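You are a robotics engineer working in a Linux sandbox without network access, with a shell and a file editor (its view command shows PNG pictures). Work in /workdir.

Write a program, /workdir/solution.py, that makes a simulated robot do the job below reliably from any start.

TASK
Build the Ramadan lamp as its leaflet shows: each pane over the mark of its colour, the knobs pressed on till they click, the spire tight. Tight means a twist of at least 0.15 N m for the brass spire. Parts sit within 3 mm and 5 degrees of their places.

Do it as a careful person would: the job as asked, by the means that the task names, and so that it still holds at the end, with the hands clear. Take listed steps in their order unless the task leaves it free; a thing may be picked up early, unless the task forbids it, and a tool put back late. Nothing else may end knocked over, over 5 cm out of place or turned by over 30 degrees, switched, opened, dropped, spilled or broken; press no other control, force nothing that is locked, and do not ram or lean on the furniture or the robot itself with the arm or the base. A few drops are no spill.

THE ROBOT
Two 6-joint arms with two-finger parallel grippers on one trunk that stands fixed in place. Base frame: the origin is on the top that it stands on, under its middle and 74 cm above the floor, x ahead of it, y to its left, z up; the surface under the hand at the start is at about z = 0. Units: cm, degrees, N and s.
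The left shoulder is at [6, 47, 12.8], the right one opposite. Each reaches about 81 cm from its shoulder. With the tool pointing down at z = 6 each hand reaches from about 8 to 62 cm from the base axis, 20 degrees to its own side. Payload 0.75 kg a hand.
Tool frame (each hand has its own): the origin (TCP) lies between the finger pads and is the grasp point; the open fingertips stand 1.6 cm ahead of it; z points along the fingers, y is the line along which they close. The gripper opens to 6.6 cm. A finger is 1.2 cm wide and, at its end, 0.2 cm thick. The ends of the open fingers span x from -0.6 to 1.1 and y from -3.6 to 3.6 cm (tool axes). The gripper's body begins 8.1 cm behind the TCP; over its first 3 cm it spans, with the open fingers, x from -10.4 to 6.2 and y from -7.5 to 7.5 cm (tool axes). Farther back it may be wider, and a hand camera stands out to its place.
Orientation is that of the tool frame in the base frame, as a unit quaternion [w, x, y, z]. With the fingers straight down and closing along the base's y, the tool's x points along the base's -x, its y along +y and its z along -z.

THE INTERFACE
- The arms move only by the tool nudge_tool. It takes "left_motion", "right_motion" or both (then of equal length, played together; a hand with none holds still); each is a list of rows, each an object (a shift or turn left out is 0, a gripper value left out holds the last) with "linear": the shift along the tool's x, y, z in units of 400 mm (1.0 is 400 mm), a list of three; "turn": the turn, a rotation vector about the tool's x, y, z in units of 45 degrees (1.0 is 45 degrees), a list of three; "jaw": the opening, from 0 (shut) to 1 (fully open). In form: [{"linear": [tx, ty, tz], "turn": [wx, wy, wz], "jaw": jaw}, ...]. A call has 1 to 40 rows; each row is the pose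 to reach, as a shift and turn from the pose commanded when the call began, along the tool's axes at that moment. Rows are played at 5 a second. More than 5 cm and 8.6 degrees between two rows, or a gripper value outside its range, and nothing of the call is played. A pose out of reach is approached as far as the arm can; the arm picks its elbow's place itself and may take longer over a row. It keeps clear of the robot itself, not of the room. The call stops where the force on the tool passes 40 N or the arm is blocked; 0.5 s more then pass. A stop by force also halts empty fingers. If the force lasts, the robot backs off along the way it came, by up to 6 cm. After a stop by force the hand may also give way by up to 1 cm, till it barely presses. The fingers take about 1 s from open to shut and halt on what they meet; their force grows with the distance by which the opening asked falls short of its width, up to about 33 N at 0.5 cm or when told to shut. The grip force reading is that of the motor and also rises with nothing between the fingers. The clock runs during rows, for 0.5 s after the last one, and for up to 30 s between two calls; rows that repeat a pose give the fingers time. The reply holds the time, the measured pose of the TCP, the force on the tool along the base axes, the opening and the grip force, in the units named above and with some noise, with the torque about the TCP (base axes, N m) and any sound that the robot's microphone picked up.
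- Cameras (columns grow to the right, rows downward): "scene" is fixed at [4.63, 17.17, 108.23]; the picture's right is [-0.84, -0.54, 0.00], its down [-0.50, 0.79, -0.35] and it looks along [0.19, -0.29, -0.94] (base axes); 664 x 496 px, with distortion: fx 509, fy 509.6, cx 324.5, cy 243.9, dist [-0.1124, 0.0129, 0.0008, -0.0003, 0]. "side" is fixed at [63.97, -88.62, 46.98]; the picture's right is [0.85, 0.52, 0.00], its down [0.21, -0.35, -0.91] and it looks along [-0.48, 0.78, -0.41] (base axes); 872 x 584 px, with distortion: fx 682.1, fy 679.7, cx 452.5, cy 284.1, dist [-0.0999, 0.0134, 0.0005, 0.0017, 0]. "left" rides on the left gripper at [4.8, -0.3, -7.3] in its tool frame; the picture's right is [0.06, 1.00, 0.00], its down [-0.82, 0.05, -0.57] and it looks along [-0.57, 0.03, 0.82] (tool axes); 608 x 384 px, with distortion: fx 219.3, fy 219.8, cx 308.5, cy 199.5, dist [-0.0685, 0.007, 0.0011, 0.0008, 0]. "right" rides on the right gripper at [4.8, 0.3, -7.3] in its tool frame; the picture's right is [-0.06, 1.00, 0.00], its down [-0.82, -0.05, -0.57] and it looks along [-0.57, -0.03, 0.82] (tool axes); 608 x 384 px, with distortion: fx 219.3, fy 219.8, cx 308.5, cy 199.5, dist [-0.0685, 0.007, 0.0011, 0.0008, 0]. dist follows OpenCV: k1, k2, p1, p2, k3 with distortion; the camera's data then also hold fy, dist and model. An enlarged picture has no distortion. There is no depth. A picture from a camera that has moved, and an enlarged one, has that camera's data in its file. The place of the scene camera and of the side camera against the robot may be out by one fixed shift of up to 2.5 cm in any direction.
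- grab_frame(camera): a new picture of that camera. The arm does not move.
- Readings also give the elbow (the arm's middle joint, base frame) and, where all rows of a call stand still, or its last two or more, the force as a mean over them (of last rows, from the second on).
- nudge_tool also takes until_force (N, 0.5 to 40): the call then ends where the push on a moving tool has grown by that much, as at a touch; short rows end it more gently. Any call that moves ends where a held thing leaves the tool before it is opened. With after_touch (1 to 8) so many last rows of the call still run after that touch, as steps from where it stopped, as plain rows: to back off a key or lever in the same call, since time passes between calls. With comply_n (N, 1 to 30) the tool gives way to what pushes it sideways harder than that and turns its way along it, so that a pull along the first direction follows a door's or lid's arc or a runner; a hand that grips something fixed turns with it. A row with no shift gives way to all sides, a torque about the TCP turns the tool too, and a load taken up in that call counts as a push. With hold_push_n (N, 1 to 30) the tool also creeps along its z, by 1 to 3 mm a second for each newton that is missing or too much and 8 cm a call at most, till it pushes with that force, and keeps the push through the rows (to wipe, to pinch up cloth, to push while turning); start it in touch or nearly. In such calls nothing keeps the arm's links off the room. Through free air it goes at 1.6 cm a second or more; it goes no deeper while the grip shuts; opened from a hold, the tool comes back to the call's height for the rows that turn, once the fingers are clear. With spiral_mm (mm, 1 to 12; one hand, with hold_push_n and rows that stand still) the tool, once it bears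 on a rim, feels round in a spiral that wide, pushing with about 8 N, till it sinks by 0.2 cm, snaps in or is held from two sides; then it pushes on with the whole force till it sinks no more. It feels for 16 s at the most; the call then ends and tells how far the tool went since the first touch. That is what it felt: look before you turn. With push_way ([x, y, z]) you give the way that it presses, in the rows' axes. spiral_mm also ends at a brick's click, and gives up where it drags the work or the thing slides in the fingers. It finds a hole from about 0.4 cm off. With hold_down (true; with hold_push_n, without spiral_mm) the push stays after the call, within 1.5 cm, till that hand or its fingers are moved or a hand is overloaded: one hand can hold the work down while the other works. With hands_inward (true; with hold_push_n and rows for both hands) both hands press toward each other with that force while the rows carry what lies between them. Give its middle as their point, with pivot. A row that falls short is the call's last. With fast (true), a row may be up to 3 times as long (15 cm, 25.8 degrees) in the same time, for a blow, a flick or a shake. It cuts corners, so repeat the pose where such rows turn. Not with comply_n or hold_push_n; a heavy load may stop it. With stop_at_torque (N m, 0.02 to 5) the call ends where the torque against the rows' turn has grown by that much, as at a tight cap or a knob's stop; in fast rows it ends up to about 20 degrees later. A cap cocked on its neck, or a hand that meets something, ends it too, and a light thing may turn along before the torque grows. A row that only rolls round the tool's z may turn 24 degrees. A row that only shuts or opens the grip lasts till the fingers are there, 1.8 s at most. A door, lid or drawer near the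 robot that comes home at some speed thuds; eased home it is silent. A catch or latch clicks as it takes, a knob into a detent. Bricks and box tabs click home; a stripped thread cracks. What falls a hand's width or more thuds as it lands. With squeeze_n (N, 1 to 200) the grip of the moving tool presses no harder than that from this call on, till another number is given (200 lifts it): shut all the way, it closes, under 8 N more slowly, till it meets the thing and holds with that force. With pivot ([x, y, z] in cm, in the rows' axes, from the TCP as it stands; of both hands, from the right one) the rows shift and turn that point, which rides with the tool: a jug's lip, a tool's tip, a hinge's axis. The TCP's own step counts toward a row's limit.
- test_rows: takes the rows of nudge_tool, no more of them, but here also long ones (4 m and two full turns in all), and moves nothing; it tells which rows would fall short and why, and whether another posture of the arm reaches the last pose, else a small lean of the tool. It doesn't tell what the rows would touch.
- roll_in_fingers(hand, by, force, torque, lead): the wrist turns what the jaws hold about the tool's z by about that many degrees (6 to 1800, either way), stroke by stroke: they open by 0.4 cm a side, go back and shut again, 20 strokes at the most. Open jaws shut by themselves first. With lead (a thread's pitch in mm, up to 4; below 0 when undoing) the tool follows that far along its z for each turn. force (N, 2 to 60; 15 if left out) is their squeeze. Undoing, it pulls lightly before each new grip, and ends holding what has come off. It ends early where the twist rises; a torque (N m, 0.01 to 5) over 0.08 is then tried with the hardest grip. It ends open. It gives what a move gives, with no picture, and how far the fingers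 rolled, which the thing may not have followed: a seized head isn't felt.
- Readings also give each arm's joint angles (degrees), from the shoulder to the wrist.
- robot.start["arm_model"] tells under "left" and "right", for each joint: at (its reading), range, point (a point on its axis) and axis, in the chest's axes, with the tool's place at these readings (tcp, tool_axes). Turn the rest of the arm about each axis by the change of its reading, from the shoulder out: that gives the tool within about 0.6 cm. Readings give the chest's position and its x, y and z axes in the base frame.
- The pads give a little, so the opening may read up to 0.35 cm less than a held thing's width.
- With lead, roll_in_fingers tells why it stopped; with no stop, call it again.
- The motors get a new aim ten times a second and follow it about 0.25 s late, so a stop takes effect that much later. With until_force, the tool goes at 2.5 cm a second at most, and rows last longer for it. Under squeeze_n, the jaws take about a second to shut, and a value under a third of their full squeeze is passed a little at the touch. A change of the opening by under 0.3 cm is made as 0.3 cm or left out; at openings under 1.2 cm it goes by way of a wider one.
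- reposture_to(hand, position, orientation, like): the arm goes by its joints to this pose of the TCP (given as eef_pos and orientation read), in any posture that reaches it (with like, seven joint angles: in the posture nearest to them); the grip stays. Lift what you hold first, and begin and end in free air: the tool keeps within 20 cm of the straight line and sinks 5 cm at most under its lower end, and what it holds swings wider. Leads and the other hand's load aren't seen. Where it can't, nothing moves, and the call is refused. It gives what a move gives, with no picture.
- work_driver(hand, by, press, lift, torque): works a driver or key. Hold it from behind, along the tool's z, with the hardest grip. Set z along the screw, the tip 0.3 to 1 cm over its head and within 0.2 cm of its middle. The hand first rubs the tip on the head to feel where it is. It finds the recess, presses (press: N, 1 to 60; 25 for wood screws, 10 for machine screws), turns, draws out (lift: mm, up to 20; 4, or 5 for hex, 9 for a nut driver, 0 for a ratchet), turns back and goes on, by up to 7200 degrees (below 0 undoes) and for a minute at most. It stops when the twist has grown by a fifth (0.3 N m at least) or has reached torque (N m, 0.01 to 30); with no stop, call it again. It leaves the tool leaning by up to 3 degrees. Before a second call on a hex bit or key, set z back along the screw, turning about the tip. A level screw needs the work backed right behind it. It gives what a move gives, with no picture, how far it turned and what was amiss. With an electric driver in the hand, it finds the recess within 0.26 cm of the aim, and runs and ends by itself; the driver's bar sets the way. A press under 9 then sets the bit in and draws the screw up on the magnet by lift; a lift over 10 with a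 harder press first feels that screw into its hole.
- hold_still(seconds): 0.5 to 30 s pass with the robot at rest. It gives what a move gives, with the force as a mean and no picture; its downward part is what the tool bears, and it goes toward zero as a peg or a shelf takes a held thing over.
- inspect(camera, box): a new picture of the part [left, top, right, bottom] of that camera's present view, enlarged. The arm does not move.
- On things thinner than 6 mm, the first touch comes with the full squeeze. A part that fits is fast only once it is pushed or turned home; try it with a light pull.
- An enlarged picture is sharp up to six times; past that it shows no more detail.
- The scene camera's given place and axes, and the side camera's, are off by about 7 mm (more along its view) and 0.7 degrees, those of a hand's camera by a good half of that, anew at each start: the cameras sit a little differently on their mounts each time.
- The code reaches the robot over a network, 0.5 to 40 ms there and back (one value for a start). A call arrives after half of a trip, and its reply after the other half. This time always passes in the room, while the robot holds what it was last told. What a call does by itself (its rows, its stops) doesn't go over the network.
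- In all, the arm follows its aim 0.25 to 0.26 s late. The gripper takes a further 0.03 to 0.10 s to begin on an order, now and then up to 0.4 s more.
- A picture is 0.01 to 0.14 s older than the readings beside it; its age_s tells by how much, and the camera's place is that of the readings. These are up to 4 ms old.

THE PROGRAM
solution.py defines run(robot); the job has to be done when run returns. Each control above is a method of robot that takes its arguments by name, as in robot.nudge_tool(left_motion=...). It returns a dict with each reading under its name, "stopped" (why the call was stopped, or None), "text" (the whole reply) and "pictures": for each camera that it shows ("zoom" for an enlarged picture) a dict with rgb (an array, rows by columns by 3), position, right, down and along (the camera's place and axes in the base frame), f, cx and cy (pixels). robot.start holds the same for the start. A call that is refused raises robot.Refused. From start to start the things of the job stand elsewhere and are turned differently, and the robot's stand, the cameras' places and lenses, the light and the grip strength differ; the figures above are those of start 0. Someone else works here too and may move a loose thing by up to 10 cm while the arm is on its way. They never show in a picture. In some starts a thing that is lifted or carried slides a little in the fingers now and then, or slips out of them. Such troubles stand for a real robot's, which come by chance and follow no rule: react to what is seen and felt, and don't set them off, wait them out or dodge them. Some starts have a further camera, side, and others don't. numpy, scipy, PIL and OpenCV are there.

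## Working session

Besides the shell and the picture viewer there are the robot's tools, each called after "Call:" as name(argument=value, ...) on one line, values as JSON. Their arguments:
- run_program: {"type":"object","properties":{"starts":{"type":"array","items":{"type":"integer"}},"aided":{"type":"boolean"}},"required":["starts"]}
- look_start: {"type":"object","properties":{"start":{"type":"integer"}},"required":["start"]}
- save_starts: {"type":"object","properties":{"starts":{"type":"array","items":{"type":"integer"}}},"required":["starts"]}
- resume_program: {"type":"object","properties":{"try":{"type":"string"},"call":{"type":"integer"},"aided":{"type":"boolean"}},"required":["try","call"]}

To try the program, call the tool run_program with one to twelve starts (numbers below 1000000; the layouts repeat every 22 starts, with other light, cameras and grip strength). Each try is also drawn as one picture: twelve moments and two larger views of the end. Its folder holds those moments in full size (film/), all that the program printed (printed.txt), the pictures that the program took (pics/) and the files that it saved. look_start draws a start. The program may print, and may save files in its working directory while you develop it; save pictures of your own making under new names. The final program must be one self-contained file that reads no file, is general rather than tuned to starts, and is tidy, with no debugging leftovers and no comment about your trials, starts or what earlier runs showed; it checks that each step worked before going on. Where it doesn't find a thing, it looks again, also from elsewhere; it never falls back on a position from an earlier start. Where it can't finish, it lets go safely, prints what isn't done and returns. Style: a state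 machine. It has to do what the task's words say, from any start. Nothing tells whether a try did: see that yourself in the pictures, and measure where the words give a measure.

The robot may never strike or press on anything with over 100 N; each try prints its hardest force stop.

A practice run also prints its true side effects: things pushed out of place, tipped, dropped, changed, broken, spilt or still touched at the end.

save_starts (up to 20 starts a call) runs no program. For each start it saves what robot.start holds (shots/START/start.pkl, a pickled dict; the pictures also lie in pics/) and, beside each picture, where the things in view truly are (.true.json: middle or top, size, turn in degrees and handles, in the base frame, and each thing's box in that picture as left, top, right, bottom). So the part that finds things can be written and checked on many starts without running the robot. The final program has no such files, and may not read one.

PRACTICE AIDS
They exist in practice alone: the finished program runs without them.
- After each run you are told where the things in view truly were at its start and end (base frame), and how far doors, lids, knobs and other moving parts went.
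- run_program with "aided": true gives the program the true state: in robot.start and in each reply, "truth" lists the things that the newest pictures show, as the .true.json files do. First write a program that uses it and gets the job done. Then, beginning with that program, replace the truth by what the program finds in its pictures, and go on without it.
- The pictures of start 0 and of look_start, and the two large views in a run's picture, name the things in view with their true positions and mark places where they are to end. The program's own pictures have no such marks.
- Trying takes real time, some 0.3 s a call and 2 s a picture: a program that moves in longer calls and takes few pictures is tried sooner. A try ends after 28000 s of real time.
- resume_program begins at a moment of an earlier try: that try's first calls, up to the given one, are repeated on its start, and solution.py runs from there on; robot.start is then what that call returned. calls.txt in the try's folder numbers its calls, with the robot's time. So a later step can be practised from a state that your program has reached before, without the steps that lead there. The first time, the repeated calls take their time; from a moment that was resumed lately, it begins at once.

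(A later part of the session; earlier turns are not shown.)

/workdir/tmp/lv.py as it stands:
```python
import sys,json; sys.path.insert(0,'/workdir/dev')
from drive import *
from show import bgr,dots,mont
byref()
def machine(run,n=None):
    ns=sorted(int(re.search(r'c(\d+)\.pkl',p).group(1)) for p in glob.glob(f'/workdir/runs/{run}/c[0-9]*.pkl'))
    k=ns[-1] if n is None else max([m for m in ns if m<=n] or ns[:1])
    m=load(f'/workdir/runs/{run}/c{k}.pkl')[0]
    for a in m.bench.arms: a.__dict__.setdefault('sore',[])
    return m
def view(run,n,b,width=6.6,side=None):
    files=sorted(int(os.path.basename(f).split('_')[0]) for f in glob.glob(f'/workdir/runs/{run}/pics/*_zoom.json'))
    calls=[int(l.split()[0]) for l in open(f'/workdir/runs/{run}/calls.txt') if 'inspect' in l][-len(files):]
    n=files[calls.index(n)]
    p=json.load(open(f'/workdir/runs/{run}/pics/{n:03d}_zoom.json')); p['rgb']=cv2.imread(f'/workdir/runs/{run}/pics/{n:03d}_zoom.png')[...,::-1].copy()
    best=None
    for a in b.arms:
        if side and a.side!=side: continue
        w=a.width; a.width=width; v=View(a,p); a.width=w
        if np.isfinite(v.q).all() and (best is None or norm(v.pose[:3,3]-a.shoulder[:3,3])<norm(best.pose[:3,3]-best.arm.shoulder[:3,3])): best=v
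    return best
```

```bash
cd /workdir && cat src/i_skills.py
```

```text
from h_plan import *

# ------------------------------------------------------------------------------- handling the parts

RESTING = np.array([0.15, 0.15, 0.03, 1.0, 1.0, 3.0])  # doubts in cm and degrees: about a thing that rests,
IN_FINGERS = np.array([0.3, 0.08, 0.3, 0.8, 4.0, 1.0])  # about a thing in the fingers, along the tool's axes,
ARM_DOUBT = np.array([0.12, 0.12, 0.12, 0.25, 0.25, 0.3])  # and about where a calibrated arm is
COLLAR_PLAY = np.array([0.08, 0.08, 0.02, 0.1, 0.1, 0.6])  # on its pins
PITCH, TIGHT = 0.1, 0.15  # of the spire's thread, in cm and N m


class Lost(Setback):
    """A thing is not where it was believed to be."""

    def __init__(self, thing):
        super().__init__(f"the {thing.kind.name} is not where it was")
        self.thing = thing


def locate(bench, arm, thing, doubt, afresh=False):
    """Measures a resting thing with the arm's camera from where that is; gives how far its pose has changed."""
    shape, before = thing.kind.shape, thing.pose
    view = photograph(arm, thing.middle, shape.radius + 1.5 + doubt)
    others = bench.bodies(thing)
    pose, fits = recognise(thing, [view], others, doubt, afresh)
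    sighting, leeway = Sighting(view, shape, pose, others), min(0.15 * shape.radius, 0.9)
    if shape is not PANE:  # seen from above, its edges are too like those of the rack
        search_edges([sighting], shift(*carry(pose, shape.middle)), RESTING, [leeway, leeway, 0, 0, 0, 8], 3)
    note("locate", thing.kind.name, round(fits, 2), round(sighting.agreeing, 2), carry(sighting.pose, shape.middle), round(lean(sighting.pose)), view=view, bodies=[(shape, sighting.pose)])
    if fits < (0.3 if shape is PANE else 0.55):
        raise Lost(thing)
    thing.pose = sighting.pose
    bench.set_down(thing)
    return norm(thing.middle - carry(before, shape.middle))


def examine(bench, thing):
    """A close look at a thing from above, to see where and how it lies."""
    arm = min(bench.arms, key=lambda arm: norm(arm.shoulder[:3, 3] - thing.middle))
    bench.take_over(arm)
    bench.face(arm, thing, thing.kind.shape.radius + np.array([14, 18, 24]), [0, 12, 25, 40], lambda ways: 4 * ways[:, 2])
    locate(bench, arm, thing, 0.8, afresh=thing.kind.shape.radius < 3)


def sight(bench, arms, thing, seat, axes, doubt, limits):
    """Measures a part and the lamp at its seat together, with the arms' cameras and in the first arm's reckoning.

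    Gives the poses of the part and of the seat, and the share of the part's edges that the pictures bear out.
    """
    shape, base, hands = thing.kind.shape, bench.the(seat.base), bench.left.bodies + bench.right.bodies
    focus = (carry(bench.pose_of(seat), (0, 0, seat.entry)) + 2 * thing.middle) / 3
    landmarks = [(base, ())] + ([(bench.the(collar), (3,))] if seat.kind is knob else [])
    of_part, groups = [], []
    for arm, apart in zip(arms, ((), (2,))):
        close = photograph(arm, *((thing.middle, shape.radius + 1) if shape.radius > 3 else (focus, 3.4)))
        wide = photograph(arm, (base.middle + focus) / 2, base.kind.shape.radius + 1)
        of_part.append(Sighting(close, shape, thing.pose, bench.bodies(thing) + hands, (0, *apart)))
        groups.append([Sighting(view, *mark.body, bench.bodies(mark) + hands, (*own, 1, *apart))
                       for mark, own in landmarks for view in (close, wide)])
    of_lamp, first, last = sum(groups, []), groups[0][0], groups[-1][0]
    doubts = [(axes, doubt), (shift(*focus), 1.5 * ARM_DOUBT), (shift(*focus), ARM_DOUBT), (base.pose, COLLAR_PLAY)]
    search_edges(of_lamp, base.pose, 1.5 * ARM_DOUBT, [1.5, 1.5, 0, 0, 0, 12], 2)
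    for group in groups:
        if agreeing(group) < 0.7 and sum(sighting.points for sighting in group) > 120:
            search_edges(group, shift(*focus), 1.5 * ARM_DOUBT, [0.6, 0.6, 0.5, 0, 0, 0], 3)
    match_together(of_lamp, doubts, (0.2, *FINE))
    of_part[-1].pose = last.pose @ inv(first.pose) @ thing.pose
    search_edges(of_part, axes, doubt, limits)
    match_together(of_part + of_lamp, doubts, FINE)
    note("sight", thing.kind.name, six_of(inv(axes) @ of_part[0].pose @ inv(thing.pose) @ axes), "base", carry(first.pose @ inv(base.pose), focus) - focus,
         carry(last.pose @ inv(first.pose), focus) - focus, " ".join("%.2f/%d" % (s.agreeing, s.points) for s in of_part + of_lamp), sightings=of_part + of_lamp)
    if agreeing(of_lamp) < 0.45 and sum(sighting.points for sighting in of_lamp) > 100:
        raise Lost(base)
    if norm(carry(first.pose @ inv(base.pose), focus) - focus) > 0.35 and agreeing(of_lamp) > 0.65:
        bench.move_lamp(shift(*(first.pose - base.pose)[:2, 3]) @ bench.the(frame).pose)
    return of_part[0].pose, first.pose @ seat.place, agreeing(of_part)


def faces(arm, thing):
    """Whether a thing lies in the part of the camera's picture above the fingers."""
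    x, y, z = carry(inv(arm.tool @ arm.eye), thing.middle)
    return 5 < z < 45 and abs(x) < z and -0.8 * z < y < 0.3 * z


def watch(bench, arm, thing, seat):
    """Brings the other camera to where it sees this arm's part, and the seat, from the side."""
    other, across = bench.other(arm), arm.tool[:3, 1]
    bench.back_out(other)
    other.set_jaw(JAW)
    bench.face(other, thing, thing.kind.shape.radius + np.array([15, 20, 26, 33]), [50, 65, 80],
               lambda ways: np.minimum(abs(ways @ across), 0.8) - ways[:, 2], np.linspace(-seat.hover, 3, 4))


def close_in(bench, move):
    """Brings the open hand before a grip and has a last look; gives the grip's pose and the side from which it is taken."""
    arm, thing, grip = move.arm, move.thing, move.grip
    bench.take_over(arm, grip.opening)
    pose = thing.pose @ move.twin
    way = away(pose @ grip.pose)
    bench.come_to(arm, pose @ grip.pose, way, LOOK)
    if thing in bench.lamp:
        limits = [0.5, 0.5 * (thing.kind.shape is not PANE), 0, 0, 0, 0]
        pose, move.place, _ = sight(bench, [arm], thing, move.seat, thing.pose, RESTING, limits)
    elif locate(bench, arm, thing, 0.4) > 0.8:
        raise Setback(f"the {thing.kind.name} has shifted")
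    else:
        pose = thing.rest = thing.pose
    return pose @ move.twin @ grip.pose, way


def grasp(bench, move):
    """Shuts the fingers on a part that lies on the table or sits on its seat."""
    arm, thing, grip = move.arm, move.thing, move.grip
    tool, way = close_in(bench, move)
    reach = 0.8 + min(carry(thing.pose, thing.kind.shape.corners)[:, 2].max() - carry(tool, PAD)[2], 2.2)
    arm.step_to(shift(*way * (reach + 0.6)) @ tool, 1.2)
    left = arm.feed(tool, way, step=0.3, push=0.6, beyond=grip.deeper)
    arm.ease(way)
    note("at grip", round(left, 2), arm.miss(tool, PAD), arm.force)
    if left > 0.5:
        raise Setback(f"the fingers do not get down beside the {thing.kind.name}")
    off = six_of(inv(arm.tool) @ tool)
    arm.set_jaw(0)
    note("width", arm.width)
    if not -0.45 < arm.width - grip.width < 0.25 or arm.width < 0.08:
        arm.set_jaw(grip.opening)
        raise Setback(f"the fingers have not got the {thing.kind.name}")
    arm.held, arm.grip = thing, motion(off * (1, 0, 1, 0, 1, 0)) @ inv(grip.pose)


def push_out(bench, thing):
    """Pushes a part that is hemmed in along the table with the shut fingers."""
    arm, tool, stroke = plan_push(bench, thing)
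    note("push", arm.side, round(180 - lean(tool)), stroke)
    bench.take_over(arm, 0)
    bench.come_to(arm, tool, UP, 2.5)
    if arm.feed(tool, step=0.3, push=0.5) > 0.5:
        raise Setback(f"the fingers do not get down behind the {thing.kind.name}")
    left = arm.feed(shift(*stroke) @ tool, -unit(stroke), step=0.5, push=0.8)
    note("pushed", round(left, 2), arm.force)
    arm.ease(-unit(stroke))
    thing.pose = shift(*unit(stroke) * max(norm(stroke) - left - 0.7, 0)) @ thing.pose
    arm.step_to(shift(*UP - 0.7 * unit(stroke)) @ arm.tool, 0.6)
    bench.back_out(arm)


def lift(bench, arm):
    arm.step_to(shift(z=1.5) @ arm.tool, 0.6)
    bench.back_out(arm)


def draw_off(arm, height):
    """Raises the held part out of its guide, unless it sticks there; gives whether it has come."""
    left = arm.feed(shift(z=height) @ arm.tool, -UP, step=0.4, push=0.8, steer=False)
    note("drawn", round(left, 2), arm.force)
    arm.ease(-UP)
    return left < 0.3


def let_go(arm, opening):
    arm.ease()
    thing, arm.held = arm.held, None
    thing.pose = arm.tool @ arm.grip
    arm.set_jaw(opening)
    arm.step_to(shift(z=1.2) @ arm.tool, 0.6)


def put_down(bench, move):
    arm = move.arm
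    tool = move.goal @ inv(arm.grip)
    bench.park(bench.other(arm))
    bench.come_to(arm, tool, UP, 1.5)
    arm.feed(tool, step=0.2, push=0.4, beyond=1.2)
    note("put", arm.miss(tool, PAD), arm.force)
    let_go(arm, move.grip.opening)
    move.thing.pose = shift(*(move.thing.pose - move.goal)[:2, 3]) @ move.goal
    bench.back_out(arm)


def centre_pane(arm):
    """Finds where the held pane's plane lies by its colour; seen edge-on, its edges are too like those of its grooves."""
    pose = arm.tool @ arm.grip
    view = photograph(arm, carry(pose, PANE.middle), PANE.radius + 1)
    pose, _ = match_outline(PANE, arm.held.kind.colour, pose, [view], 0.15 * np.eye(6)[Y], arm.tool, arm.bodies, (0.1, 0.06))
    note("centred", (inv(arm.tool) @ pose - arm.grip)[1, 3])
    arm.grip = inv(arm.tool) @ pose


def line_up(bench, move, arms):
    """Measures the held part against its seat; gives the pose of the tool at which it sits there."""
    arm, thing = move.arm, move.thing
    thing.pose = arm.tool @ arm.grip
    slide = [1.5, 0 if thing.kind.shape is PANE else 0.2, 1.5, 0, 30, 0]  # how far it may have slid in the fingers
    pose, place, seen = sight(bench, arms, thing, move.seat, arm.tool @ shift(*PAD - (0, 0, 0.6)), IN_FINGERS, slide)
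    if len(arms) > 1:
        if seen < 0.55:
            raise Setback(f"the {thing.kind.name} is not to be made out in the fingers")
        arm.grip = inv(arm.tool) @ pose
    move.place = place
    return place @ move.goal @ inv(arm.grip)


def feed_in(arm, seat, tool):
    """Lowers a part that is lined up into its guide and along that; gives how far it has stayed above its place."""
    foot = arm.grip[:3, 3]
    left = arm.feed(shift(z=seat.entry + 0.1) @ tool, point=foot, push=0.6)
    note("over", arm.miss(tool, foot), arm.force)
    if left < 0.5 and seat.kind is spire:
        arm.feed(tool, point=foot, step=0.1, steer=False, push=0.35)
    elif left < 0.5 and arm.feed(shift(z=max(seat.entry - 0.6, 0)) @ tool, point=foot, steer=False, push=0.7) < 0.25:
        note("in", round(arm.lead, 2), arm.miss(tool, foot), arm.force)
        arm.feed(tool, point=foot, step=0.4, steer=False, push=0.6, beyond=0.4)
    note("home", round(arm.lead, 2), arm.miss(tool, foot), arm.force)
    arm.ease()
    return arm.miss(tool, foot)[2]


def insert(bench, move):
    """Lines the held part up over its seat and feeds it in, till both cameras show that it may be let go."""
    arm, thing, seat = move.arm, move.thing, move.seat
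    arms, hover = [arm, bench.other(arm)], shift(z=seat.hover)
    goal = bench.pose_of(seat) @ move.goal
    bench.come_to(arm, goal @ inv(arm.grip), UP, max(seat.hover + 1.3, PIN_TOP + 1.5 - goal[2, 3]))
    if thing.kind.shape is PANE:
        centre_pane(arm)
    arm.step_to(hover @ line_up(bench, move, [arm]), 1.0)
    thing.pose = arm.tool @ arm.grip
    watch(bench, arm, thing, seat)
    near_enough = 0.6 if seat.kind is spire else max(0.45, seat.entry / 4)
    fed = False
    for attempt in range(8):
        tool = line_up(bench, move, arms)
        off = inv(move.place) @ arm.tool @ arm.grip
        note("off", six_of(inv(move.goal) @ off))
        if fed and off[2, 3] < near_enough and norm(off[:2, 3]) < 0.45:
            return
        rise = seat.hover - carry(off, thing.kind.shape.corners)[:, 2].min()
        if rise > 0.3 and not draw_off(arm, rise) and fed:
            return
        if attempt == 7 or not allowed(arm.solve(np.array([tool, hover @ tool]))).all():
            break
        tool = shift(*turn(Z, 137 * attempt)[:3, 0] * np.interp(attempt, [1, 5], [0, 0.2])) @ tool  # later tries go round about
        arm.step_to(hover @ tool, 0.6)
        fed = lean(off) < 4 and feed_in(arm, seat, tool) < near_enough + 0.1
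        if arm.clicked:
            return
    raise Setback(f"the {thing.kind.name} does not go in")


def press(arm, point, most):
    """Presses a knob straight down, at a point in the tool's axes, till it clicks.
    A light push is left on it, for the least pull takes it off again."""
    floor, added = carry(arm.tool, point)[2] - 0.5, 0
    while not arm.clicked and arm.force[2] < most and carry(arm.tool, point)[2] > floor and added < 1.6 * most:
        arm.bear_down(point, 3.5)
        added += 3.5
        if arm.force[2] > 21 and not arm.clicked:
            arm.sway(point, 6)
        note("press", round(carry(arm.tool, point)[2] - floor + 0.3, 2), arm.force, arm.width)
    if added > 9:
        arm.bear_down(point, 9 - added)


def press_on_tip(bench, move):
    """Presses a knob that is on its pin with a flank of the shut fingers, which cannot slip there."""
    arm, tip = move.arm, carry(inv(move.grip.pose), KNOB_TIP)
    tool = bench.pose_of(move.seat) @ move.twin @ move.grip.pose
    bench.take_over(arm, 0)
    bench.come_to(arm, tool, UP, 1.6)
    arm.clicked = False
    left = arm.feed(tool, point=tip, step=0.2, push=0.5, beyond=1.0)
    note("on tip", round(left, 2), arm.miss(tool, tip), arm.force)
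    if abs(left) < 0.8:
        press(arm, tip, 33)
    arm.ease()
    arm.step_to(shift(z=2) @ arm.tool, 0.6)
    bench.back_out(arm)


def roll_range(bench, arm):
    """The angles between which the last joint may turn where the hand is."""
    angles = fan(150, 15)
    q = np.c_[np.tile(arm.q[:5], (len(angles), 1)), angles]
    blocked = angles[gaps(arm, q, bench.obstacles(), arm.width)[1] < 0.5]
    return (blocked[blocked < arm.q[5]].max(initial=-165) + 15, blocked[blocked > arm.q[5]].min(initial=165) - 15)


def twist(arm, axis, end):
    """Turns the held spire about its rod till the last joint is at an angle; gives whether it is tight before that."""
    torques, ceiling = [0] * 4, (arm.tool @ arm.grip)[2, 3]
    while end - arm.q[5] > 7 and len(torques) < 45:
        pose = arm.tool @ arm.grip
        arm.step_to(shift(*axis, min(pose[2, 3], ceiling)) @ turn(Z, heading(pose[:3, 0]) - min(end - arm.q[5], 13)) @ inv(arm.grip))
        torques.append(abs(arm.torque[2]))
        note("twist", "%.2f" % torques[-1], (arm.tool @ arm.grip)[:3, 3] - (*axis, 24), arm.width, round(arm.force[2]))
        if max(torques[-4:]) > TIGHT + 0.1 and np.mean(torques[-4:]) > TIGHT:
            return True
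    return False


def screw(bench, move):
    """Turns the held spire down its thread, stroke by stroke; gives whether it has been tight in two grips running."""
    arm, axis, tight = move.arm, move.place[:2, 3], False
    bench.park(bench.other(arm))
    first, last = roll_range(bench, arm)
    height = min((arm.tool @ arm.grip - move.place)[2, 3], 0.5)
    for _ in range(16):
        arm.set_jaw(4.8)
        arm.adjust(np.eye(6)[5] * ((max(first, min(arm.q[5], last - 90)) if tight else first) - arm.q[5]))
        arm.grip = inv(move.grip.pose)
        arm.settle(shift(*axis, move.place[2, 3] + height) @ turn(Z, heading((arm.tool @ arm.grip)[:3, 0])) @ move.grip.pose, 0.08, PAD)
        arm.slacken()
        arm.set_jaw(0)
        if abs(arm.width - move.grip.width) > 0.45:
            raise Setback("the fingers have not got the spire")
        arm.bear_down(PAD, 3)
        begin, was_tight = arm.q[5], tight
        tight = twist(arm, axis, last)
        note("stroke", tight, round(arm.q[5] - begin))
        if tight and was_tight and arm.q[5] - begin < 80:
            return True
        height = max(0, height - PITCH * (arm.q[5] - begin) / 360)
    return False


def sits(bench, seat, height):
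    """Whether a part, as it was last measured, stands straight on its seat and less than a height above its place."""
    off = inv(bench.pose_of(seat)) @ seat.thing.pose
    within = abs(off[1, 3]) < 0.4 if seat.kind.shape is PANE else norm(off[:2, 3]) < 0.25  # a pane's sides are hidden
    return within and off[2, 3] < height and lean(off) < 4.5


def look_at_seat(bench, arm, seat):
    """Measures a part against its seat with both cameras, from new places if need be; gives whether it is there."""
    thing, other = seat.thing, bench.other(arm)
    for attempt in range(3):
        if attempt or not faces(other, thing):
            watch(bench, arm, thing, seat)
        if attempt or not faces(arm, thing):
            watch(bench, other, thing, seat)
        limits = [0.5, 0.5 * bool(attempt or seat.kind.shape is not PANE), 0.5 + attempt * seat.entry / 2, 6 * attempt, 6 * attempt, 0]
        pose, place, seen = sight(bench, [arm, other], thing, seat, thing.pose, RESTING * (1, 1, 5, 1, 1, 1), limits)
        note("seated", six_of(inv(place) @ pose), round(seen, 2))
        if seen > 0.55:
            thing.pose = bench.pose_of(seat) @ inv(place) @ pose
            return True
        bench.setbacks += 1
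    return False


def pull_frame(bench, arm, grip, poses):
    """Slides the frame along the table by one post."""
    lamp = bench.the(frame)
    bench.take_over(arm, 3.0)
    bench.come_to(arm, poses[0] @ grip, UP, 6)
    sighting = Sighting(photograph(arm, lamp.middle, 10), *lamp.body, bench.bodies(lamp))
    match_together([sighting], [(lamp.pose, 1.5 * ARM_DOUBT)])
    note("before pull", round(sighting.agreeing, 2))
    if sighting.agreeing < 0.55:
        raise Lost(lamp)
    arm.step_to(shift(z=3.8) @ poses[0] @ grip, 1.0)
    if arm.feed(poses[0] @ grip, step=0.5, push=0.6) > 0.5:
        raise Setback("the fingers do not get round the post")
    arm.set_jaw(0)
    note("post", arm.width)
    try:
        for pose in [*poses[2::2][:-1], poses[-1]]:
            arm.step_to(pose @ grip, 0.7)
            note("pull", arm.miss(pose @ grip, PAD), arm.force, arm.width)
    finally:
        pose = arm.tool @ inv(grip)
        bench.move_lamp(shift(*pose[:2, 3]) @ turn(Z, heading(pose[:3, 0])) @ inv(poses[0]) @ lamp.pose)
        arm.set_jaw(3.6)
    bench.back_out(arm)
```

```bash
cd /workdir && cat src/j_machine.py
```

```text
from i_skills import *

# ------------------------------------------------------------------------------- the state machine

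PATIENCE = 16  # setbacks in a row before the job is given up


class Builder:
    """Each state is a method that does one step and gives the next state."""

    def __init__(self, robot):
        self.bench = Bench(robot)
        self.marks = None  # how red each side's mark is
        self.pulls = 3  # how often the frame may yet be pulled
        self.haul = None  # the arm, the grip and the frame's poses for the next pull
        self.task = None  # the part to fetch, its seats and a mask of the ground to keep off
        self.move = None
        self.trouble = None
        self.last_seen = None  # the place of the thing that was lost last

    def run(self, state, refusal):
        while state and self.bench.setbacks <= PATIENCE:
            note("state", state.__name__, machine=self)
            try:
                state = state()
            except (Setback, refusal) as trouble:
                note("SETBACK", trouble)
                self.trouble, state = trouble, self.recover
                self.bench.setbacks += 1
        self.finish()

    def take_bearings(self):
        bench = self.bench
        views = bench.sweep()
        pose, close = calibrate(bench, spot_frame(views))
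        for view in views + close:
            view.place()
        self.marks = read_marks(views + close, pose)
        reddest = np.sort(self.marks)
        if reddest[3] - reddest[2] < 0.3:
            raise Setback("the marks cannot be read")
        bench.things = [Thing(frame, pose)]
        take_stock(bench, views)
        bench.steps = seats_of_lamp([red_pane if mark >= reddest[3] else green_pane for mark in self.marks])
        bench.setbacks = 0
        note("stock", self.marks, [(kind.name, bench.lacks(kind)) for kind in KINDS if bench.lacks(kind)])
        return self.choose

    def choose(self):
        """Decides what comes next."""
        bench = self.bench
        if any(arm.held for arm in bench.arms):
            return self.reconsider
        pull = self.pulls and all(thing.kind is not collar for thing in bench.lamp) and plan_pull(bench)
        if pull:
            *self.haul, in_the_way = pull
            in_the_way = [thing for thing in in_the_way if thing.setbacks < 3]
            if not in_the_way:
                return self.pull
            self.task = in_the_way[0], [], np.any([footprint(FRAME, pose, 3) for pose in self.haul[2][::2]], 0)
            return self.fetch
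        self.pulls = 0
        seats = next(filter(None, ([seat for seat in step if not seat.done] for step in bench.steps)), None)
        if not seats:
            return None
        if any(seat.thing for seat in seats):
            return self.check
        loose = [thing for thing in bench.loose if any(seat.kind is thing.kind for seat in seats)]
        if not loose:
            return self.search
        thing = min(loose, key=lambda thing: thing.setbacks)
        self.task = thing, [seat for seat in seats if seat.kind is thing.kind], False
        return self.fetch

    def pull(self):
        self.pulls -= 1
        self.task = None
        pull_frame(self.bench, *self.haul)
        return self.find_lamp

    def find_lamp(self):
        """Measures the frame anew, first where it should be, then round that place."""
        bench, lamp = self.bench, self.bench.the(frame)
        arm = min(bench.arms, key=lambda arm: (arm.held is not None, norm(arm.tool[:3, 3] - lamp.middle)))
        bench.take_over(arm)
        bench.face(arm, lamp, [28, 34], [15, 30])
        views, hidden = [photograph(arm, lamp.middle, 13)], [thing.body for thing in bench.lamp[1:]]
        sightings = [Sighting(views[0], *lamp.body, hidden)]
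        search_edges(sightings, lamp.pose, ARM_DOUBT * 2, [2, 2, 0, 0, 0, 15], 3)
        pose = sightings[0].pose
        note("lamp", six_of(pose), round(agreeing(sightings), 2), sightings=sightings)
        if agreeing(sightings) < 0.6:
            bench.haze[footprint(*lamp.body, 10)] = max(thing.middle[2] + thing.kind.shape.radius for thing in bench.things)
            views += bench.sweep(places_round(lamp.middle, 10))
            poses = spot_frame(views) @ SIXFOLD
            turned = abs(wrap(heading(poses[:, :3, 0]) - heading(lamp.pose[:3, 0])))
            pose = poses[np.argmax([read_marks(views, pose) @ self.marks for pose in poses] - turned / 200)]
            bench.haze[:] = 0
        bench.move_lamp(pose)
        return self.choose

    def search(self):
        """Looks for what is missing: round the place where it was last, all over the table, and then on its seat."""
        bench, near = self.bench, self.last_seen is not None
        views = bench.sweep(places_round(self.last_seen, 9) if near else WHOLE_TABLE)
        if not near:
            bench.things = [thing for thing in bench.things if thing in bench.lamp or thing.kind in FITTINGS]
        take_stock(bench, views)
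        self.last_seen = None
        missing = [kind.name for kind in KINDS if kind not in FITTINGS and bench.lacks(kind)]
        note("searched", near, missing)
        if missing and near:
            return self.search
        bench.haze[:] = 0
        seat = self.move and self.move.seat
        if seat and not seat.thing and seat.kind.name in missing:
            seat.thing = self.move.thing = Thing(seat.kind, bench.pose_of(seat))
            bench.things.append(seat.thing)
        elif missing:
            raise Setback(f"the {missing[0]} is not to be found")
        return self.choose

    def fetch(self):
        examine(self.bench, self.task[0])
        try:
            self.move = plan(self.bench, *self.task)
        except HemmedIn:
            return self.make_room
        note("move", self.move.arm.side, round(180 - lean(self.move.thing.pose @ self.move.twin @ self.move.grip.pose)), round(180 - lean((self.bench.pose_of(self.move.seat) if self.move.seat else np.eye(4)) @ self.move.goal @ self.move.grip.pose)), "seat" if self.move.seat else self.move.goal[:3, 3])
        grasp(self.bench, self.move)
        lift(self.bench, self.move.arm)
        return self.deliver

    def make_room(self):
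        """Pushes a part into the open, once the parts round it have had their turn."""
        thing = self.task[0]
        self.bench.setbacks += 1
        thing.setbacks += 1
        if thing.setbacks > 1:
            push_out(self.bench, thing)
            examine(self.bench, thing)
        return self.choose

    def reconsider(self):
        """Finds a new goal for a part that is in the fingers after a setback; now and then that is the table."""
        thing, seats, avoid = self.task
        self.move = plan(self.bench, thing, seats if thing.setbacks % 3 else [], avoid, self.move)
        note("move on", self.move.seat is not None)
        return self.deliver

    def deliver(self):
        move = self.move
        if not move.seat:
            put_down(self.bench, move)
            return self.choose
        move.arm.clicked = False
        insert(self.bench, move)
        return self.fasten

    def regrip(self):
        """Takes hold of a part that is on its seat: to tighten it, or to take it off and try again."""
        bench, seat = self.bench, self.move.seat
        self.move = plan_on_seat(bench, seat, seat.kind.grips)
        grasp(bench, self.move)
        if seat.kind is spire and sits(bench, seat, 0.6):
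            return self.fasten
        if not draw_off(self.move.arm, seat.entry):
            raise Setback(f"the {seat.kind.name} sticks")
        seat.thing = None
        lift(bench, self.move.arm)
        return self.deliver

    def fasten(self):
        """Presses a knob home or screws the spire tight, and lets the part go."""
        bench, move = self.bench, self.move
        arm, seat = move.arm, move.seat
        seat.thing = move.thing
        if seat.kind is knob:
            press(arm, arm.grip[:3, 3], 27)
        seat.fast = seat.kind is not spire or screw(bench, move)
        let_go(arm, move.grip.opening)
        seat.thing.pose = bench.pose_of(seat)
        bench.back_out(arm)
        return self.check

    def press_home(self):
        """Presses a knob again that is on its pin but has not clicked."""
        self.move = plan_on_seat(self.bench, self.move.seat, KNOB_PRESSES)
        press_on_tip(self.bench, self.move)
        return self.check

    def check(self):
        """A knob is home when it has clicked; the other parts are measured on their seats."""
        bench, arm, seat = self.bench, self.move.arm, self.move.seat
        self.task = seat.thing, [seat], False
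        if seat.kind is knob and arm.clicked:
            return self.tick_off
        if not look_at_seat(bench, arm, seat):
            thing, seat.thing = seat.thing, None
            raise Lost(thing)
        if seat.kind is not knob and seat.fast and sits(bench, seat, 0.12 if seat.kind is spire else 0.25):
            return self.tick_off
        self.trouble = f"the {seat.kind.name} is not home"
        note("SETBACK", self.trouble)
        bench.setbacks += 1
        return self.press_home if seat.kind is knob and sits(bench, seat, 0.6) else self.regrip

    def tick_off(self):
        bench, seat = self.bench, self.move.seat
        seat.thing.pose, seat.done, bench.setbacks = bench.pose_of(seat), True, 0
        for arm in bench.arms:
            arm.sore, arm.clicked = [], False
        return self.choose

    def recover(self):
        """Finds out where a setback has left things."""
        bench, lost = self.bench, getattr(self.trouble, "thing", None)
        if not bench.steps:
            return self.take_bearings
        for arm in bench.arms:
            arm.sore.append(arm.q)
            if arm.held and arm.clicked:
                self.move.seat.thing = arm.held
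            arm.ease()
            if arm.held in bench.lamp:
                let_go(arm, self.move.grip.opening)
                self.move.thing.pose = bench.pose_of(self.move.seat)
            elif arm.held and (isinstance(self.trouble, Dropped) or arm.width < 0.08):
                lost, arm.held = arm.held, None
                lost.pose = arm.tool @ arm.grip
        if self.task:
            self.task[0].setbacks += 1
        if lost in bench.lamp:
            self.pulls = 2
            return self.find_lamp
        if lost:
            bench.forget(lost)
            self.last_seen = lost.middle
            return self.search
        return self.choose

    def finish(self):
        """Puts down what is still held, takes the hands away and tells what is not done."""
        bench = self.bench
        for arm in sorted(bench.arms, key=lambda arm: arm.held is None):
            for attempt in range(4):
                try:
                    if arm.held:
                        put_down(bench, replace(self.move, goal=arm.held.rest) if attempt > 1 and arm.held.rest is not None
                                 else plan(bench, arm.held, begun=self.move))
                    bench.park(arm)
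                    break
                except (Setback, arm.robot.Refused) as trouble:
                    self.trouble = trouble
        left = [seat.kind.name for seat in bench.seats if not seat.done]
        if left or not bench.steps:
            print(f"Not done: {', '.join(left) or 'everything'} ({self.trouble}).")
        else:
            print("The lamp is built.")


def run(robot):
    builder = Builder(robot)
    builder.run(builder.take_bearings, robot.Refused)
```

```bash
cd /workdir && cat src/f_bench.py
```

```text
from e2_things import *

# --------------------------------------------------------------------------------------- the bench

WHOLE_TABLE = [(x, y * side) for side in (1, -1) for y, row in ((48, (54, 37, 20)), (28, (3, 20, 37, 54)), (6, (54, 37, 20, 3)))
               for x in row]


def places_round(point, radius):
    return point[:2] + radius * np.array([(0, 0), (1, 0), (0.3, 1), (-0.8, 0.6), (-0.8, -0.6), (0.3, -1)])


def unseen_ground():
    """Heights to keep above while the table has not been looked at."""
    return np.maximum(16 + 2.2 * np.maximum(map_points()[..., 0] - 50, 0), robot_ground())


def robot_ground():
    """Heights of the camera mast and of the arms' feet."""
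    x, y = np.moveaxis(map_points(), -1, 0)
    mast, foot = np.hypot(np.maximum(x, 0), y), np.hypot(np.maximum(x - 6, 0), abs(y) - 47)
    return np.select([mast < 2.6, mast < 3.7, mast < 4.9, (foot < 5.5) & (x > 0), foot < 6.9, foot < 10.6],
                     [99, 12, 7, 21, 9.5, 1.0], 0).astype(np.float32)


class Bench:
    """What is known of the table, and the arms' safe ways over it."""

    def __init__(self, robot):
        self.left, self.right = self.arms = [Arm(robot, "left"), Arm(robot, "right")]
        self.ground = unseen_ground()
        self.table = None  # a mask of its top on the map
        self.things = []
        self.steps = []  # the leaflet's steps, each a list of seats
        self.haze = np.zeros(CELLS, np.float32)  # heights that a lost thing may reach
        self.setbacks = 0  # since the last part was fitted

    @property
    def seats(self):
        return sum(self.steps, [])

    @property
    def lamp(self):
        """The frame and all that is on it."""
        return [self.the(frame)] + [seat.thing for seat in self.seats if seat.thing]

    @property
    def loose(self):
        return [thing for thing in self.things if thing not in self.lamp]

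    def move_lamp(self, pose):
        change = shift(*pose[:2, 3]) @ turn(Z, heading(pose[:3, 0])) @ inv(self.the(frame).pose)
        for thing in self.lamp:
            thing.pose = change @ thing.pose

    def whims(self, shape):
        """Random costs, so that a choice that has failed is not made again and again."""
        return np.random.default_rng().random(shape) * min(0.6 * self.setbacks, 3)

    def forget(self, thing):
        self.things.remove(thing)
        self.haze[footprint(*thing.body, 10)] = thing.kind.shape.corners[:, 2].max() + WOOD_TOP

    def lacks(self, kind):
        return kind.count - sum(thing.kind is kind for thing in self.things)

    def the(self, kind):
        return next(thing for thing in self.things if thing.kind is kind)

    def pose_of(self, seat):
        return self.the(seat.base).pose @ seat.place

    def set_down(self, thing):
        """Gives a thing the height of the top that lies under it."""
        cell = cells(thing.middle)
        on_wood = any(footprint(*other.body, 0)[cell] for other in self.things if other.kind in (board, rack))
        top = WOOD_TOP if on_wood else min(self.ground[cell], WOOD_TOP) if thing.kind is collar else robot_ground()[cell]
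        thing.pose = shift(z=top - thing.support) @ thing.pose

    def other(self, arm):
        return self.right if arm is self.left else self.left

    def bodies(self, *without):
        return [thing.body for thing in self.things if thing not in without]

    def obstacles(self, *without):
        return Obstacles(np.maximum(self.ground, self.haze), self.bodies(*without, self.left.held, self.right.held))

    def room(self, *without, avoid=False):
        """For each cell of the map, how far the bare table reaches round it."""
        taken = np.any([footprint(*body, 0) for body in self.bodies(*without)], 0) | avoid
        return cv2.distanceTransform((self.table & (self.ground == 0) & ~taken).astype(np.uint8), cv2.DIST_L2, 5) * CELL

    def roomy(self, arm, alone=False):
        """A test for joint readings at which the arm and its load may travel."""
        obstacles, other = self.obstacles(), self.other(arm)
        load = carry(arm.grip, arm.held.kind.shape.skin(1.0)) if arm.held else None
        points = coarse_points(other, other.q)
        least = 0 if alone else min(ARMS_APART, apart(arm, arm.q, points) - 0.4)
        return lambda q: is_clear(arm, q, obstacles, load) & (apart(arm, q, points) > least)

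    def back_out(self, arm):
        """Raises the hand, straight up if it can, till it has room to travel."""
        roomy, tool = self.roomy(arm, alone=True), arm.tool
        homeward = unit((arm.shoulder - tool)[:3, 3] * (1, 1, 0))
        routes = [arm.solve(shift(*np.outer(way, np.arange(0, 24, 0.7))) @ tool)
                  for way in (UP, unit(UP - tool[:3, 2]), unit(UP + homeward), homeward)]
        routes.append(np.clip(arm.q - np.outer(np.arange(35), np.eye(6)[1]), LOWEST + 1, HIGHEST - 1))  # by the shoulder alone
        for route in routes:
            good = roomy(route) & passable(arm.q, route)
            if good[0]:
                return
            if good.any():
                return arm.follow(route[1:good.argmax() + 1], 2.0)

    def go(self, arm, q):
        self.back_out(arm)
        ends = [[end, *arm.solve(shift(z=[4, 9, 15]) @ arm.links(end)[2])] for end in (arm.q, q)]
        arm.follow(find_route(*ends, self.roomy(arm)))

    def come_to(self, arm, tool, way, distance):
        """Brings the hand to a distance from a pose, travelling the last of it along the way toward that pose."""
        for rise in (way, UP):
            poses = shift(*np.outer(rise, np.arange(0, 22, 0.5))) @ shift(*way * distance) @ tool
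            q = arm.solve(poses)
            good = self.roomy(arm)(q) & np.logical_and.accumulate(allowed(q))
            if good.any():
                break
        else:
            arm.sore.append(arm.solve(tool))
            raise Setback("no room for the hand to come in")
        first = good.argmax()
        first += first > 0 and good[first + 1:first + 2].any()
        self.go(arm, q[first])
        arm.settle(poses[first], 0.25, tries=2)
        if first:
            arm.step_to(poses[0], 1.0)

    def park(self, arm):
        side = np.sign(arm.shoulder[1, 3])
        q = arm.solve(shift(26, 42 * side, 29) @ turn(Y, 180))
        if abs(q - arm.q).max() > 5:
            self.go(arm, q)

    def viewpoints(self, arm, point, distances, slants, pitch=24):
        """Joint readings and camera poses that show a point in the part of the picture above the fingers."""
        distance, slant, azimuth, roll = grid(distances, slants, np.arange(0, 360, 30), np.arange(0, 360, 30))
        cameras = (shift(*point) @ turn(Z, azimuth) @ turn(Y, slant) @ shift(z=distance) @ turn(X, 180)
                   @ turn(Z, roll) @ turn(X, -pitch))[(slant > 0) | (azimuth == 0)]
        q = arm.solve(cameras @ inv(arm.eye))
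        return q[allowed(q)], cameras[allowed(q)]

    def face(self, arm, thing, distances, slants, liking=lambda ways: 0, strokes=(0,)):
        """Moves a camera to where it sees most of a thing; liking rates the directions from the thing to it.
        It leaves room for the other hand to rise and sink by the strokes."""
        q, cameras = self.viewpoints(arm, thing.middle, distances, slants)
        other = self.other(arm)
        swept = carry(shift(z=strokes), coarse_points(other, other.q))
        places, place = np.unique(cameras[:, :3, 3].round(2), axis=0, return_inverse=True)
        points = carry(thing.pose, thing.kind.shape.skin(thing.kind.shape.radius / 2))
        blockers = self.bodies(thing) + other.bodies
        hidden = np.array([np.any([shape.hides(shift(*-eye) @ pose, points - eye) for shape, pose in blockers], 0).mean()
                           for eye in places])
        rays = cameras[:, :3, 3] - thing.middle
        cost = (4 * hidden + self.whims(len(places)) / 3)[place.ravel()] + norm(rays) / 15 - liking(unit(rays))
        cost += norm(q - arm.q) / 500 + balanced(q)
        roomy = self.roomy(arm)
        for batch in np.array_split(q[np.argsort(cost)], len(q) // 60 + 1):
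            for choice in batch[roomy(batch) & (apart(arm, batch, swept) > ARMS_APART + 0.5)][:1]:
                return self.go(arm, choice)
        raise Setback(f"the {arm.side} camera cannot face the {thing.kind.name}")

    def take_over(self, arm, opening=JAW):
        """Makes an empty hand ready for work, with the other one out of its way."""
        self.back_out(arm)
        self.park(self.other(arm))
        arm.set_jaw(opening)

    def sweep(self, places=WHOLE_TABLE):
        """Wide pictures of these places on the table."""
        views = []
        for place in places:
            arm = self.left if place[1] > 0 else self.right
            arm = self.other(arm) if arm.held else arm
            self.take_over(arm)
            q, cameras = self.viewpoints(arm, (*place, 0), [34, 38], [0, 10, 20, 30], 28)
            cost = norm(cameras[:, :2, 3] - place) + 15 * abs(cameras[:, 0, 0]) + 0.03 * norm(q - arm.q)
            q = q[np.argsort(cost + 4 * self.whims(len(q)))[:150]]
            for choice in q[self.roomy(arm)(q)][:1]:
                self.go(arm, choice)
                views.append(photograph(arm))
        return views


def seen_from_above(view, image, height):
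    """A picture of a view laid onto the map at a height."""
    lens = np.array([[view.focal, 0, view.centre[0]], [0, view.focal, view.centre[1]], [0, 0, 1]])
    plane = np.array([[0, CELL, CORNER[0]], [CELL, 0, CORNER[1]], [0, 0, height], [0, 0, 1]])
    return cv2.warpPerspective(image, lens @ inv(view.pose)[:3] @ plane, CELLS[::-1], flags=cv2.INTER_LINEAR | cv2.WARP_INVERSE_MAP)


def spot_frame(views):
    """The frame is the only brass thing that fills a disc as wide as its deck."""
    guesses = []
    for view in views:
        brass = seen_from_above(view, view.tint("brass"), DECK - 1)
        filled = cv2.filter2D(brass, -1, disc(6.6) / disc(6.6).sum())
        cell = np.unravel_index(filled.argmax(), CELLS)
        guesses.append((filled[cell], CORNER + CELL * np.array(cell), view))
    found = []
    for _, place, view in sorted(guesses, key=lambda guess: -guess[0])[:4]:
        for yaw in (0, 20, 40):
            found.append(measure_frame(view, shift(*place) @ turn(Z, yaw), 1.0, 8))
    pose, share = max(found, key=lambda result: result[1])
    if share < 0.4:
        raise Setback("the frame is not to be seen")
    return shift(*pose[:2, 3]) @ turn(Z, heading(pose[:3, 0]))


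def measure_frame(view, pose, doubt, yaw_doubt):
    spread = np.array([doubt, doubt, doubt, 2 * doubt, 2 * doubt, yaw_doubt])
    pose, _ = match_outline(FRAME, "brass", pose, [view], spread, pose @ shift(z=5), blurs=(1.2, 0.6, 0.3, 0.15)[int(doubt < 1):])
    sighting = Sighting(view, FRAME, pose, [])
    search_edges([sighting], pose @ shift(z=5), spread, [0.4, 0.4, 0.4, 0, 0, 3], 2)
    return sighting.pose, sighting.agreeing


def fit_errors(sightings, frame):
    """Sets the arms' errors so that all sightings (view, frame's pose in the camera's axes) agree.

    Gives the frame's pose and each sighting's misfit in cm.
    """
    marks = hexagon([(7, 0), (5.6, PIN_TOP)]).reshape(-1, 3)
    arms = list(dict.fromkeys(view.arm for view, _ in sightings))
    doubts = np.array([[0.6, 0.6, 0.2, 0.4, 0.4, 0.2], [2.0] * 6, [0.2] * 6, [0.4] * 3 + [0.6] * 3])
    lasting = 3 + doubts.size * len(arms)  # the further unknowns are the joints' jitter at each sighting

    def misfits(x, jitter):
        pose = frame @ motion(np.c_[x[:, :2], np.zeros((len(x), 3)), x[:, 2]])
        rows = []
        for (view, seen), stray in zip(sightings, np.split(jitter * x[:, lasting:], len(sightings), 1)):
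            errors = x[:, 3:lasting].reshape(len(x), -1, 4, 6)[:, arms.index(view.arm)] * doubts
            q = displaced(view.q, motion(errors[:, 0])) + stray
            camera = view.arm.links(q, errors)[2] @ view.arm.mount @ motion(errors[:, 3])
            expected, wanted = carry(inv(camera) @ pose, marks), carry(seen, marks)
            rows.append((expected[..., :2] / expected[..., 2:] - wanted[:, :2] / wanted[:, 2:]) * wanted[:, 2:])
        return np.stack(rows, 1).reshape(len(x), len(sightings), -1)

    x = least_squares(lambda x: np.c_[misfits(x, 0.03).reshape(len(x), -1) / 0.03, x[:, 3:]], lasting + 6 * len(sightings), 4)
    for arm, errors in zip(arms, x[3:lasting].reshape(-1, 4, 6) * doubts):
        arm.correct(errors)
    return frame @ shift(x[0], x[1]) @ turn(Z, x[2]), np.sqrt(np.mean(misfits(x[None], 0)[0] ** 2, 1))


def calibrate(bench, pose):
    """Finds each arm's errors from pictures of the frame, taken in very different postures.

    Gives the frame's pose and the views.
    """
    sightings = []
    for arm in bench.arms[::-1]:
        bench.take_over(arm)
        q, _ = bench.viewpoints(arm, carry(pose, (0, 0, 6)), [28, 35], [0, 15, 30, 45], 22)
        q = q[bench.roomy(arm)(q) & ~balanced(q)]
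        chosen, seen = [q[norm(q - q.mean(0)).argmin()]], 0
        while len(chosen) < 12:
            chosen.append(q[(norm((q[:, None] - chosen) * (2, 1.5, 1.2, 1, 1, 0.4)).min(1) + 10 * bench.whims(len(q))).argmax()])
        while chosen:
            bench.go(arm, chosen.pop(norm(np.array(chosen) - arm.q).argmin()))
            view = photograph(arm, carry(pose, (0, 0, 6)), 12 if seen < 2 else 10)
            found, share = measure_frame(view, pose, *((1.5, 4) if seen < 3 else (0.5, 1.5)))
            note("cal", arm.side, round(share, 2))
            if share > 0.65:
                sightings.append((view, inv(view.pose) @ found))
                pose, misfits = fit_errors(sightings, pose)
                seen += 1
            elif seen + len(chosen) < 8:
                break
        while seen > 8 and misfits.max() > 0.075:
            del sightings[misfits.argmax()]
            pose, misfits = fit_errors(sightings, pose)
            seen -= 1
        if seen < 8 or misfits.max() > 0.1:
            raise Setback("the pictures of the frame do not agree")
    note("calibrated", six_of(pose), misfits)
    return pose, [view for view, _ in sightings]


def read_marks(views, pose):
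    """How red the mark on each side of the frame is, from -1 for green to 1."""
    redness = []
    for side in pose @ SIXFOLD:
        points, total, weight = carry(side, [(x, 6.76, 3.11) for x in np.linspace(-1.5, 1.5, 7)]), 0, 30
        for view in views:
            size = unit(view.pose[:3, 3] - points[3]) @ side[:3, 1] * view.scale(points[3])
            shown = view.inside(view.pixels(points)) & ~view.hidden(points, view.blockers)
            if size > 3.5 and shown.any():
                total += size * sample((view.tint("red") - view.tint("green")).astype(np.float32), view.pixels(points[shown])).sum()
                weight += size * shown.sum()
        redness.append(total / weight)
    return np.array(redness)
```

```bash
cd /workdir && cat tmp/kz.py; cat dev/wrapper.py; cat dev/drive.py; cat build.py; ls runs/045_start18; cat runs/045_start18/solution.py 2>/dev/null | head -80
```

```text
from lv import *
def scans(n,turret):
    B=[];F=[]
    for side,t,route,text,sh in load(f'/workdir/runs/045_start{n}/probe.pkl'):
        if t!=turret: continue
        m=re.search(r'\(row (\d+): (.*?); short by ([\d.]+) cm',text)
        if m and 'body' in m.group(2) and int(m.group(1))>8:
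            k=int(m.group(1))-1; step=norm(links(route[k])[2][:3,3]-links(route[k-1])[2][:3,3]); f=min(float(m.group(3))/step,1.3)
            B.append((route[k]+(route[k-1]-route[k])*f,sh))
    return np.array([b[0] for b in B]),np.array([b[1] for b in B])
if __name__=='__main__':
    q,sh=scans(18,False); e,w,T=[sh@l for l in links(q)]; print(len(q))
    o=np.argsort(T[:,2,2])
    for i in o[:45]:
        loc=carry(inv(T[i]),(0,0,T[i,2,3])); print('p',T[i,:3,3].round(1),'r %.1f'%norm(T[i,:2,3]),'tilt',round(180-lean(T[i])),'mast in tool',loc[:2].round(1))
import sys; sys.path.insert(0,'/workdir/dev')
from drive import *
def run(robot):
    go(robot,pics=1)
"""dev runner: logs, checkpoints (cN.pkl = (machine, state name)), resume"""
from harness import *
import harness,a_geometry,j_machine
from j_machine import *
def go(robot,resume=None,stop=None,prepare=None,pics=True):
    byref(); robot=Proxy(robot); show=noter(robot,pics)
    def listen(*a,machine=None,**k):
        show(*a,**k)
        if machine is not None:
            if a[1] in('choose','deliver','fasten','recover','search','find_lamp'):
                t=machine.trouble; machine.trouble=None; dump('c%d'%robot.n,(machine,a[1],type(t).__name__,str(t),getattr(t,'thing',None))); machine.trouble=t
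            if stop and stop(machine,a[1]): raise StopIteration
    a_geometry.LISTENERS.append(listen)
    if resume:
        robot.n=int(re.search(r'c(\d+)\.pkl',resume).group(1)); C=load('/workdir/runs/'+resume)
        if prepare: m,state=prepare(C)
        else:
            m,state=C[:2]
            m.trouble=Lost(C[4]) if C[2]=='Lost' else Dropped(C[3]) if C[2]=='Dropped' else Setback(C[3])
        revive(m.bench,robot)
    else: m,state=Builder(robot),'take_bearings'
    known=[]; slid={}
    def on_truth(truth,quiet=False):
        for t in truth:
            c=np.array(t['centre']); name=t['name'].split()[-1]; word=' '.join(t['name'].split()[-2:])
            held=[a for a in m.bench.arms if a.held and name in a.held.kind.name and norm(carry(a.tool@a.grip,a.held.kind.shape.middle)-c)<2.0]
            if held:
                a=held[0]; e=carry(inv(a.tool),c)
                if id(a.held) not in slid or norm(e-slid[id(a.held)])>.17: log('   [%d] T held'%robot.n,word,'off',e-carry(a.grip,a.held.kind.shape.middle),'tilt',t.get('tilt')); slid[id(a.held)]=e
            elif not any(n==t['name'] and norm(c-p)<.25 for n,p in known):
                known.append((t['name'],c))
                if not quiet: log('   [%d] T'%robot.n,word,c,t.get('yaw'),t.get('tilt'))
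    robot.on_truth=on_truth; on_truth(robot.start.get('truth',[]),True)
    try: m.run(getattr(m,state),robot.Refused)
    except StopIteration: pass
    log('END cpu %.0f'%time.process_time(),'MB',__import__('resource').getrusage(0).ru_maxrss//1024)
"""concatenates src/*.py into one self-contained file: build.py [out]"""
import ast,re,sys
ORDER='a_geometry c_shapes b_arm d_vision e_room e2_things f_bench g_survey h_plan i_skills j_machine'.split()
parts=[]
for name in ORDER:
    text=open(f'/workdir/src/{name}.py').read(); lines=text.split('\n'); drop=set()
    for node in ast.walk(ast.parse(text)):
        gone=False
        if isinstance(node,ast.ImportFrom) and node.module in ORDER: gone=True
        if isinstance(node,ast.Expr) and isinstance(node.value,ast.Call) and getattr(node.value.func,'id','')=='note': gone=True
        if isinstance(node,ast.FunctionDef) and node.name=='note': gone=True
        if isinstance(node,ast.Assign) and ast.unparse(node.targets[0]) in('LISTENERS','thing.note','self.score','plan.cost'): gone=True
        if gone: drop|=set(range(node.lineno-1,node.end_lineno))
    parts.append('\n'.join(l for i,l in enumerate(lines) if i not in drop).strip('\n'))
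out=re.sub(r'\n{4,}','\n\n\n','\n\n\n'.join(parts))+'\n'
tree=ast.parse(out)
assert 'note' not in re.findall(r'\w+',out)
# unused names
defs=[n.name for n in ast.walk(tree) if isinstance(n,(ast.FunctionDef,ast.ClassDef))]+[t.id for n in tree.body if isinstance(n,ast.Assign) for x in n.targets for t in ast.walk(x) if isinstance(t,ast.Name)]
words=re.findall(r'\w+',out)
print('unused:',[d for d in defs if words.count(d)<2 and not d.startswith('__')])
for f in ast.walk(tree):
    if isinstance(f,ast.FunctionDef):
        st={n.id for n in ast.walk(f) if isinstance(n,ast.Name) and isinstance(n.ctx,ast.Store)}|{a.arg for a in f.args.args}; ld={n.id for n in ast.walk(f) if isinstance(n,ast.Name) and isinstance(n.ctx,ast.Load)}
        if st-ld-{'_','self'}: print('unused local in',f.name,st-ld-{'_','self'})
open(sys.argv[1] if len(sys.argv)>1 else '/workdir/solution.py','w').write(out)
print(out.count('\n'),'lines; longest',max(map(len,out.split('\n'))))
calls.txt
film
film.png
log.txt
pics
printed.txt
probe.pkl
solution.py
import sys; sys.path.insert(0,'/workdir/dev')
from drive import *
def run(robot):
    byref(); robot=Proxy(robot); b=Bench(robot); rng=np.random.default_rng(1); out=[]
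    for arm in b.arms: b.take_over(arm,2.6)
    for arm in b.arms[::-1]:
        s=np.sign(arm.shoulder[1,3]); n=0; t0=time.time()
        while n<(420 if s<0 else 160):
            turret=n%3==2
            R=turn(Z,rng.uniform(0,360))@turn(Y,180-rng.choice([0,15,30,45,60,75]))@turn(Z,rng.uniform(0,360))
            z=rng.choice([2,2,4,8,14,22]); az=rng.uniform(-10,150)*s*(-1 if turret else 1)
            c=np.array([6,47*s]) if turret else np.zeros(2); u=turn(Z,az)[:3,0]
            d=np.arange(30,-1,-1.); P=shift(*(np.r_[c,z]+np.outer(d,u)).T)@R
            q=arm.solve(P); ok=np.logical_and.accumulate(np.all((q>LOWEST-[0,0,0,0,6,0])&(q<HIGHEST),1)&(abs(np.diff(q,axis=0,prepend=q[:1])).max(1)<25))
            if ok.sum()<12: continue
            k=ok.sum(); up=arm.solve(shift(z=14)@P[0])
            if not allowed(up): continue
            route=np.vstack([np.linspace(arm.aim,up,8)[1:],q[0],q[2:k:1]])[:40]
            st=six_of(inv(arm.as_read(arm.aim))@arm.as_read(route))
            try: r=robot._r.test_rows(**{f'{arm.side}_motion':[{"linear":(v[:3]/40).tolist(),"turn":(v[3:]/45).tolist()} for v in st]}); text=r['text']
            except robot.Refused as e: text='REFUSED '+str(e)
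            out.append((arm.side,turret,route,text,arm.shoulder)); n+=1
        log(arm.side,time.time()-t0); dump('probe',out)
```

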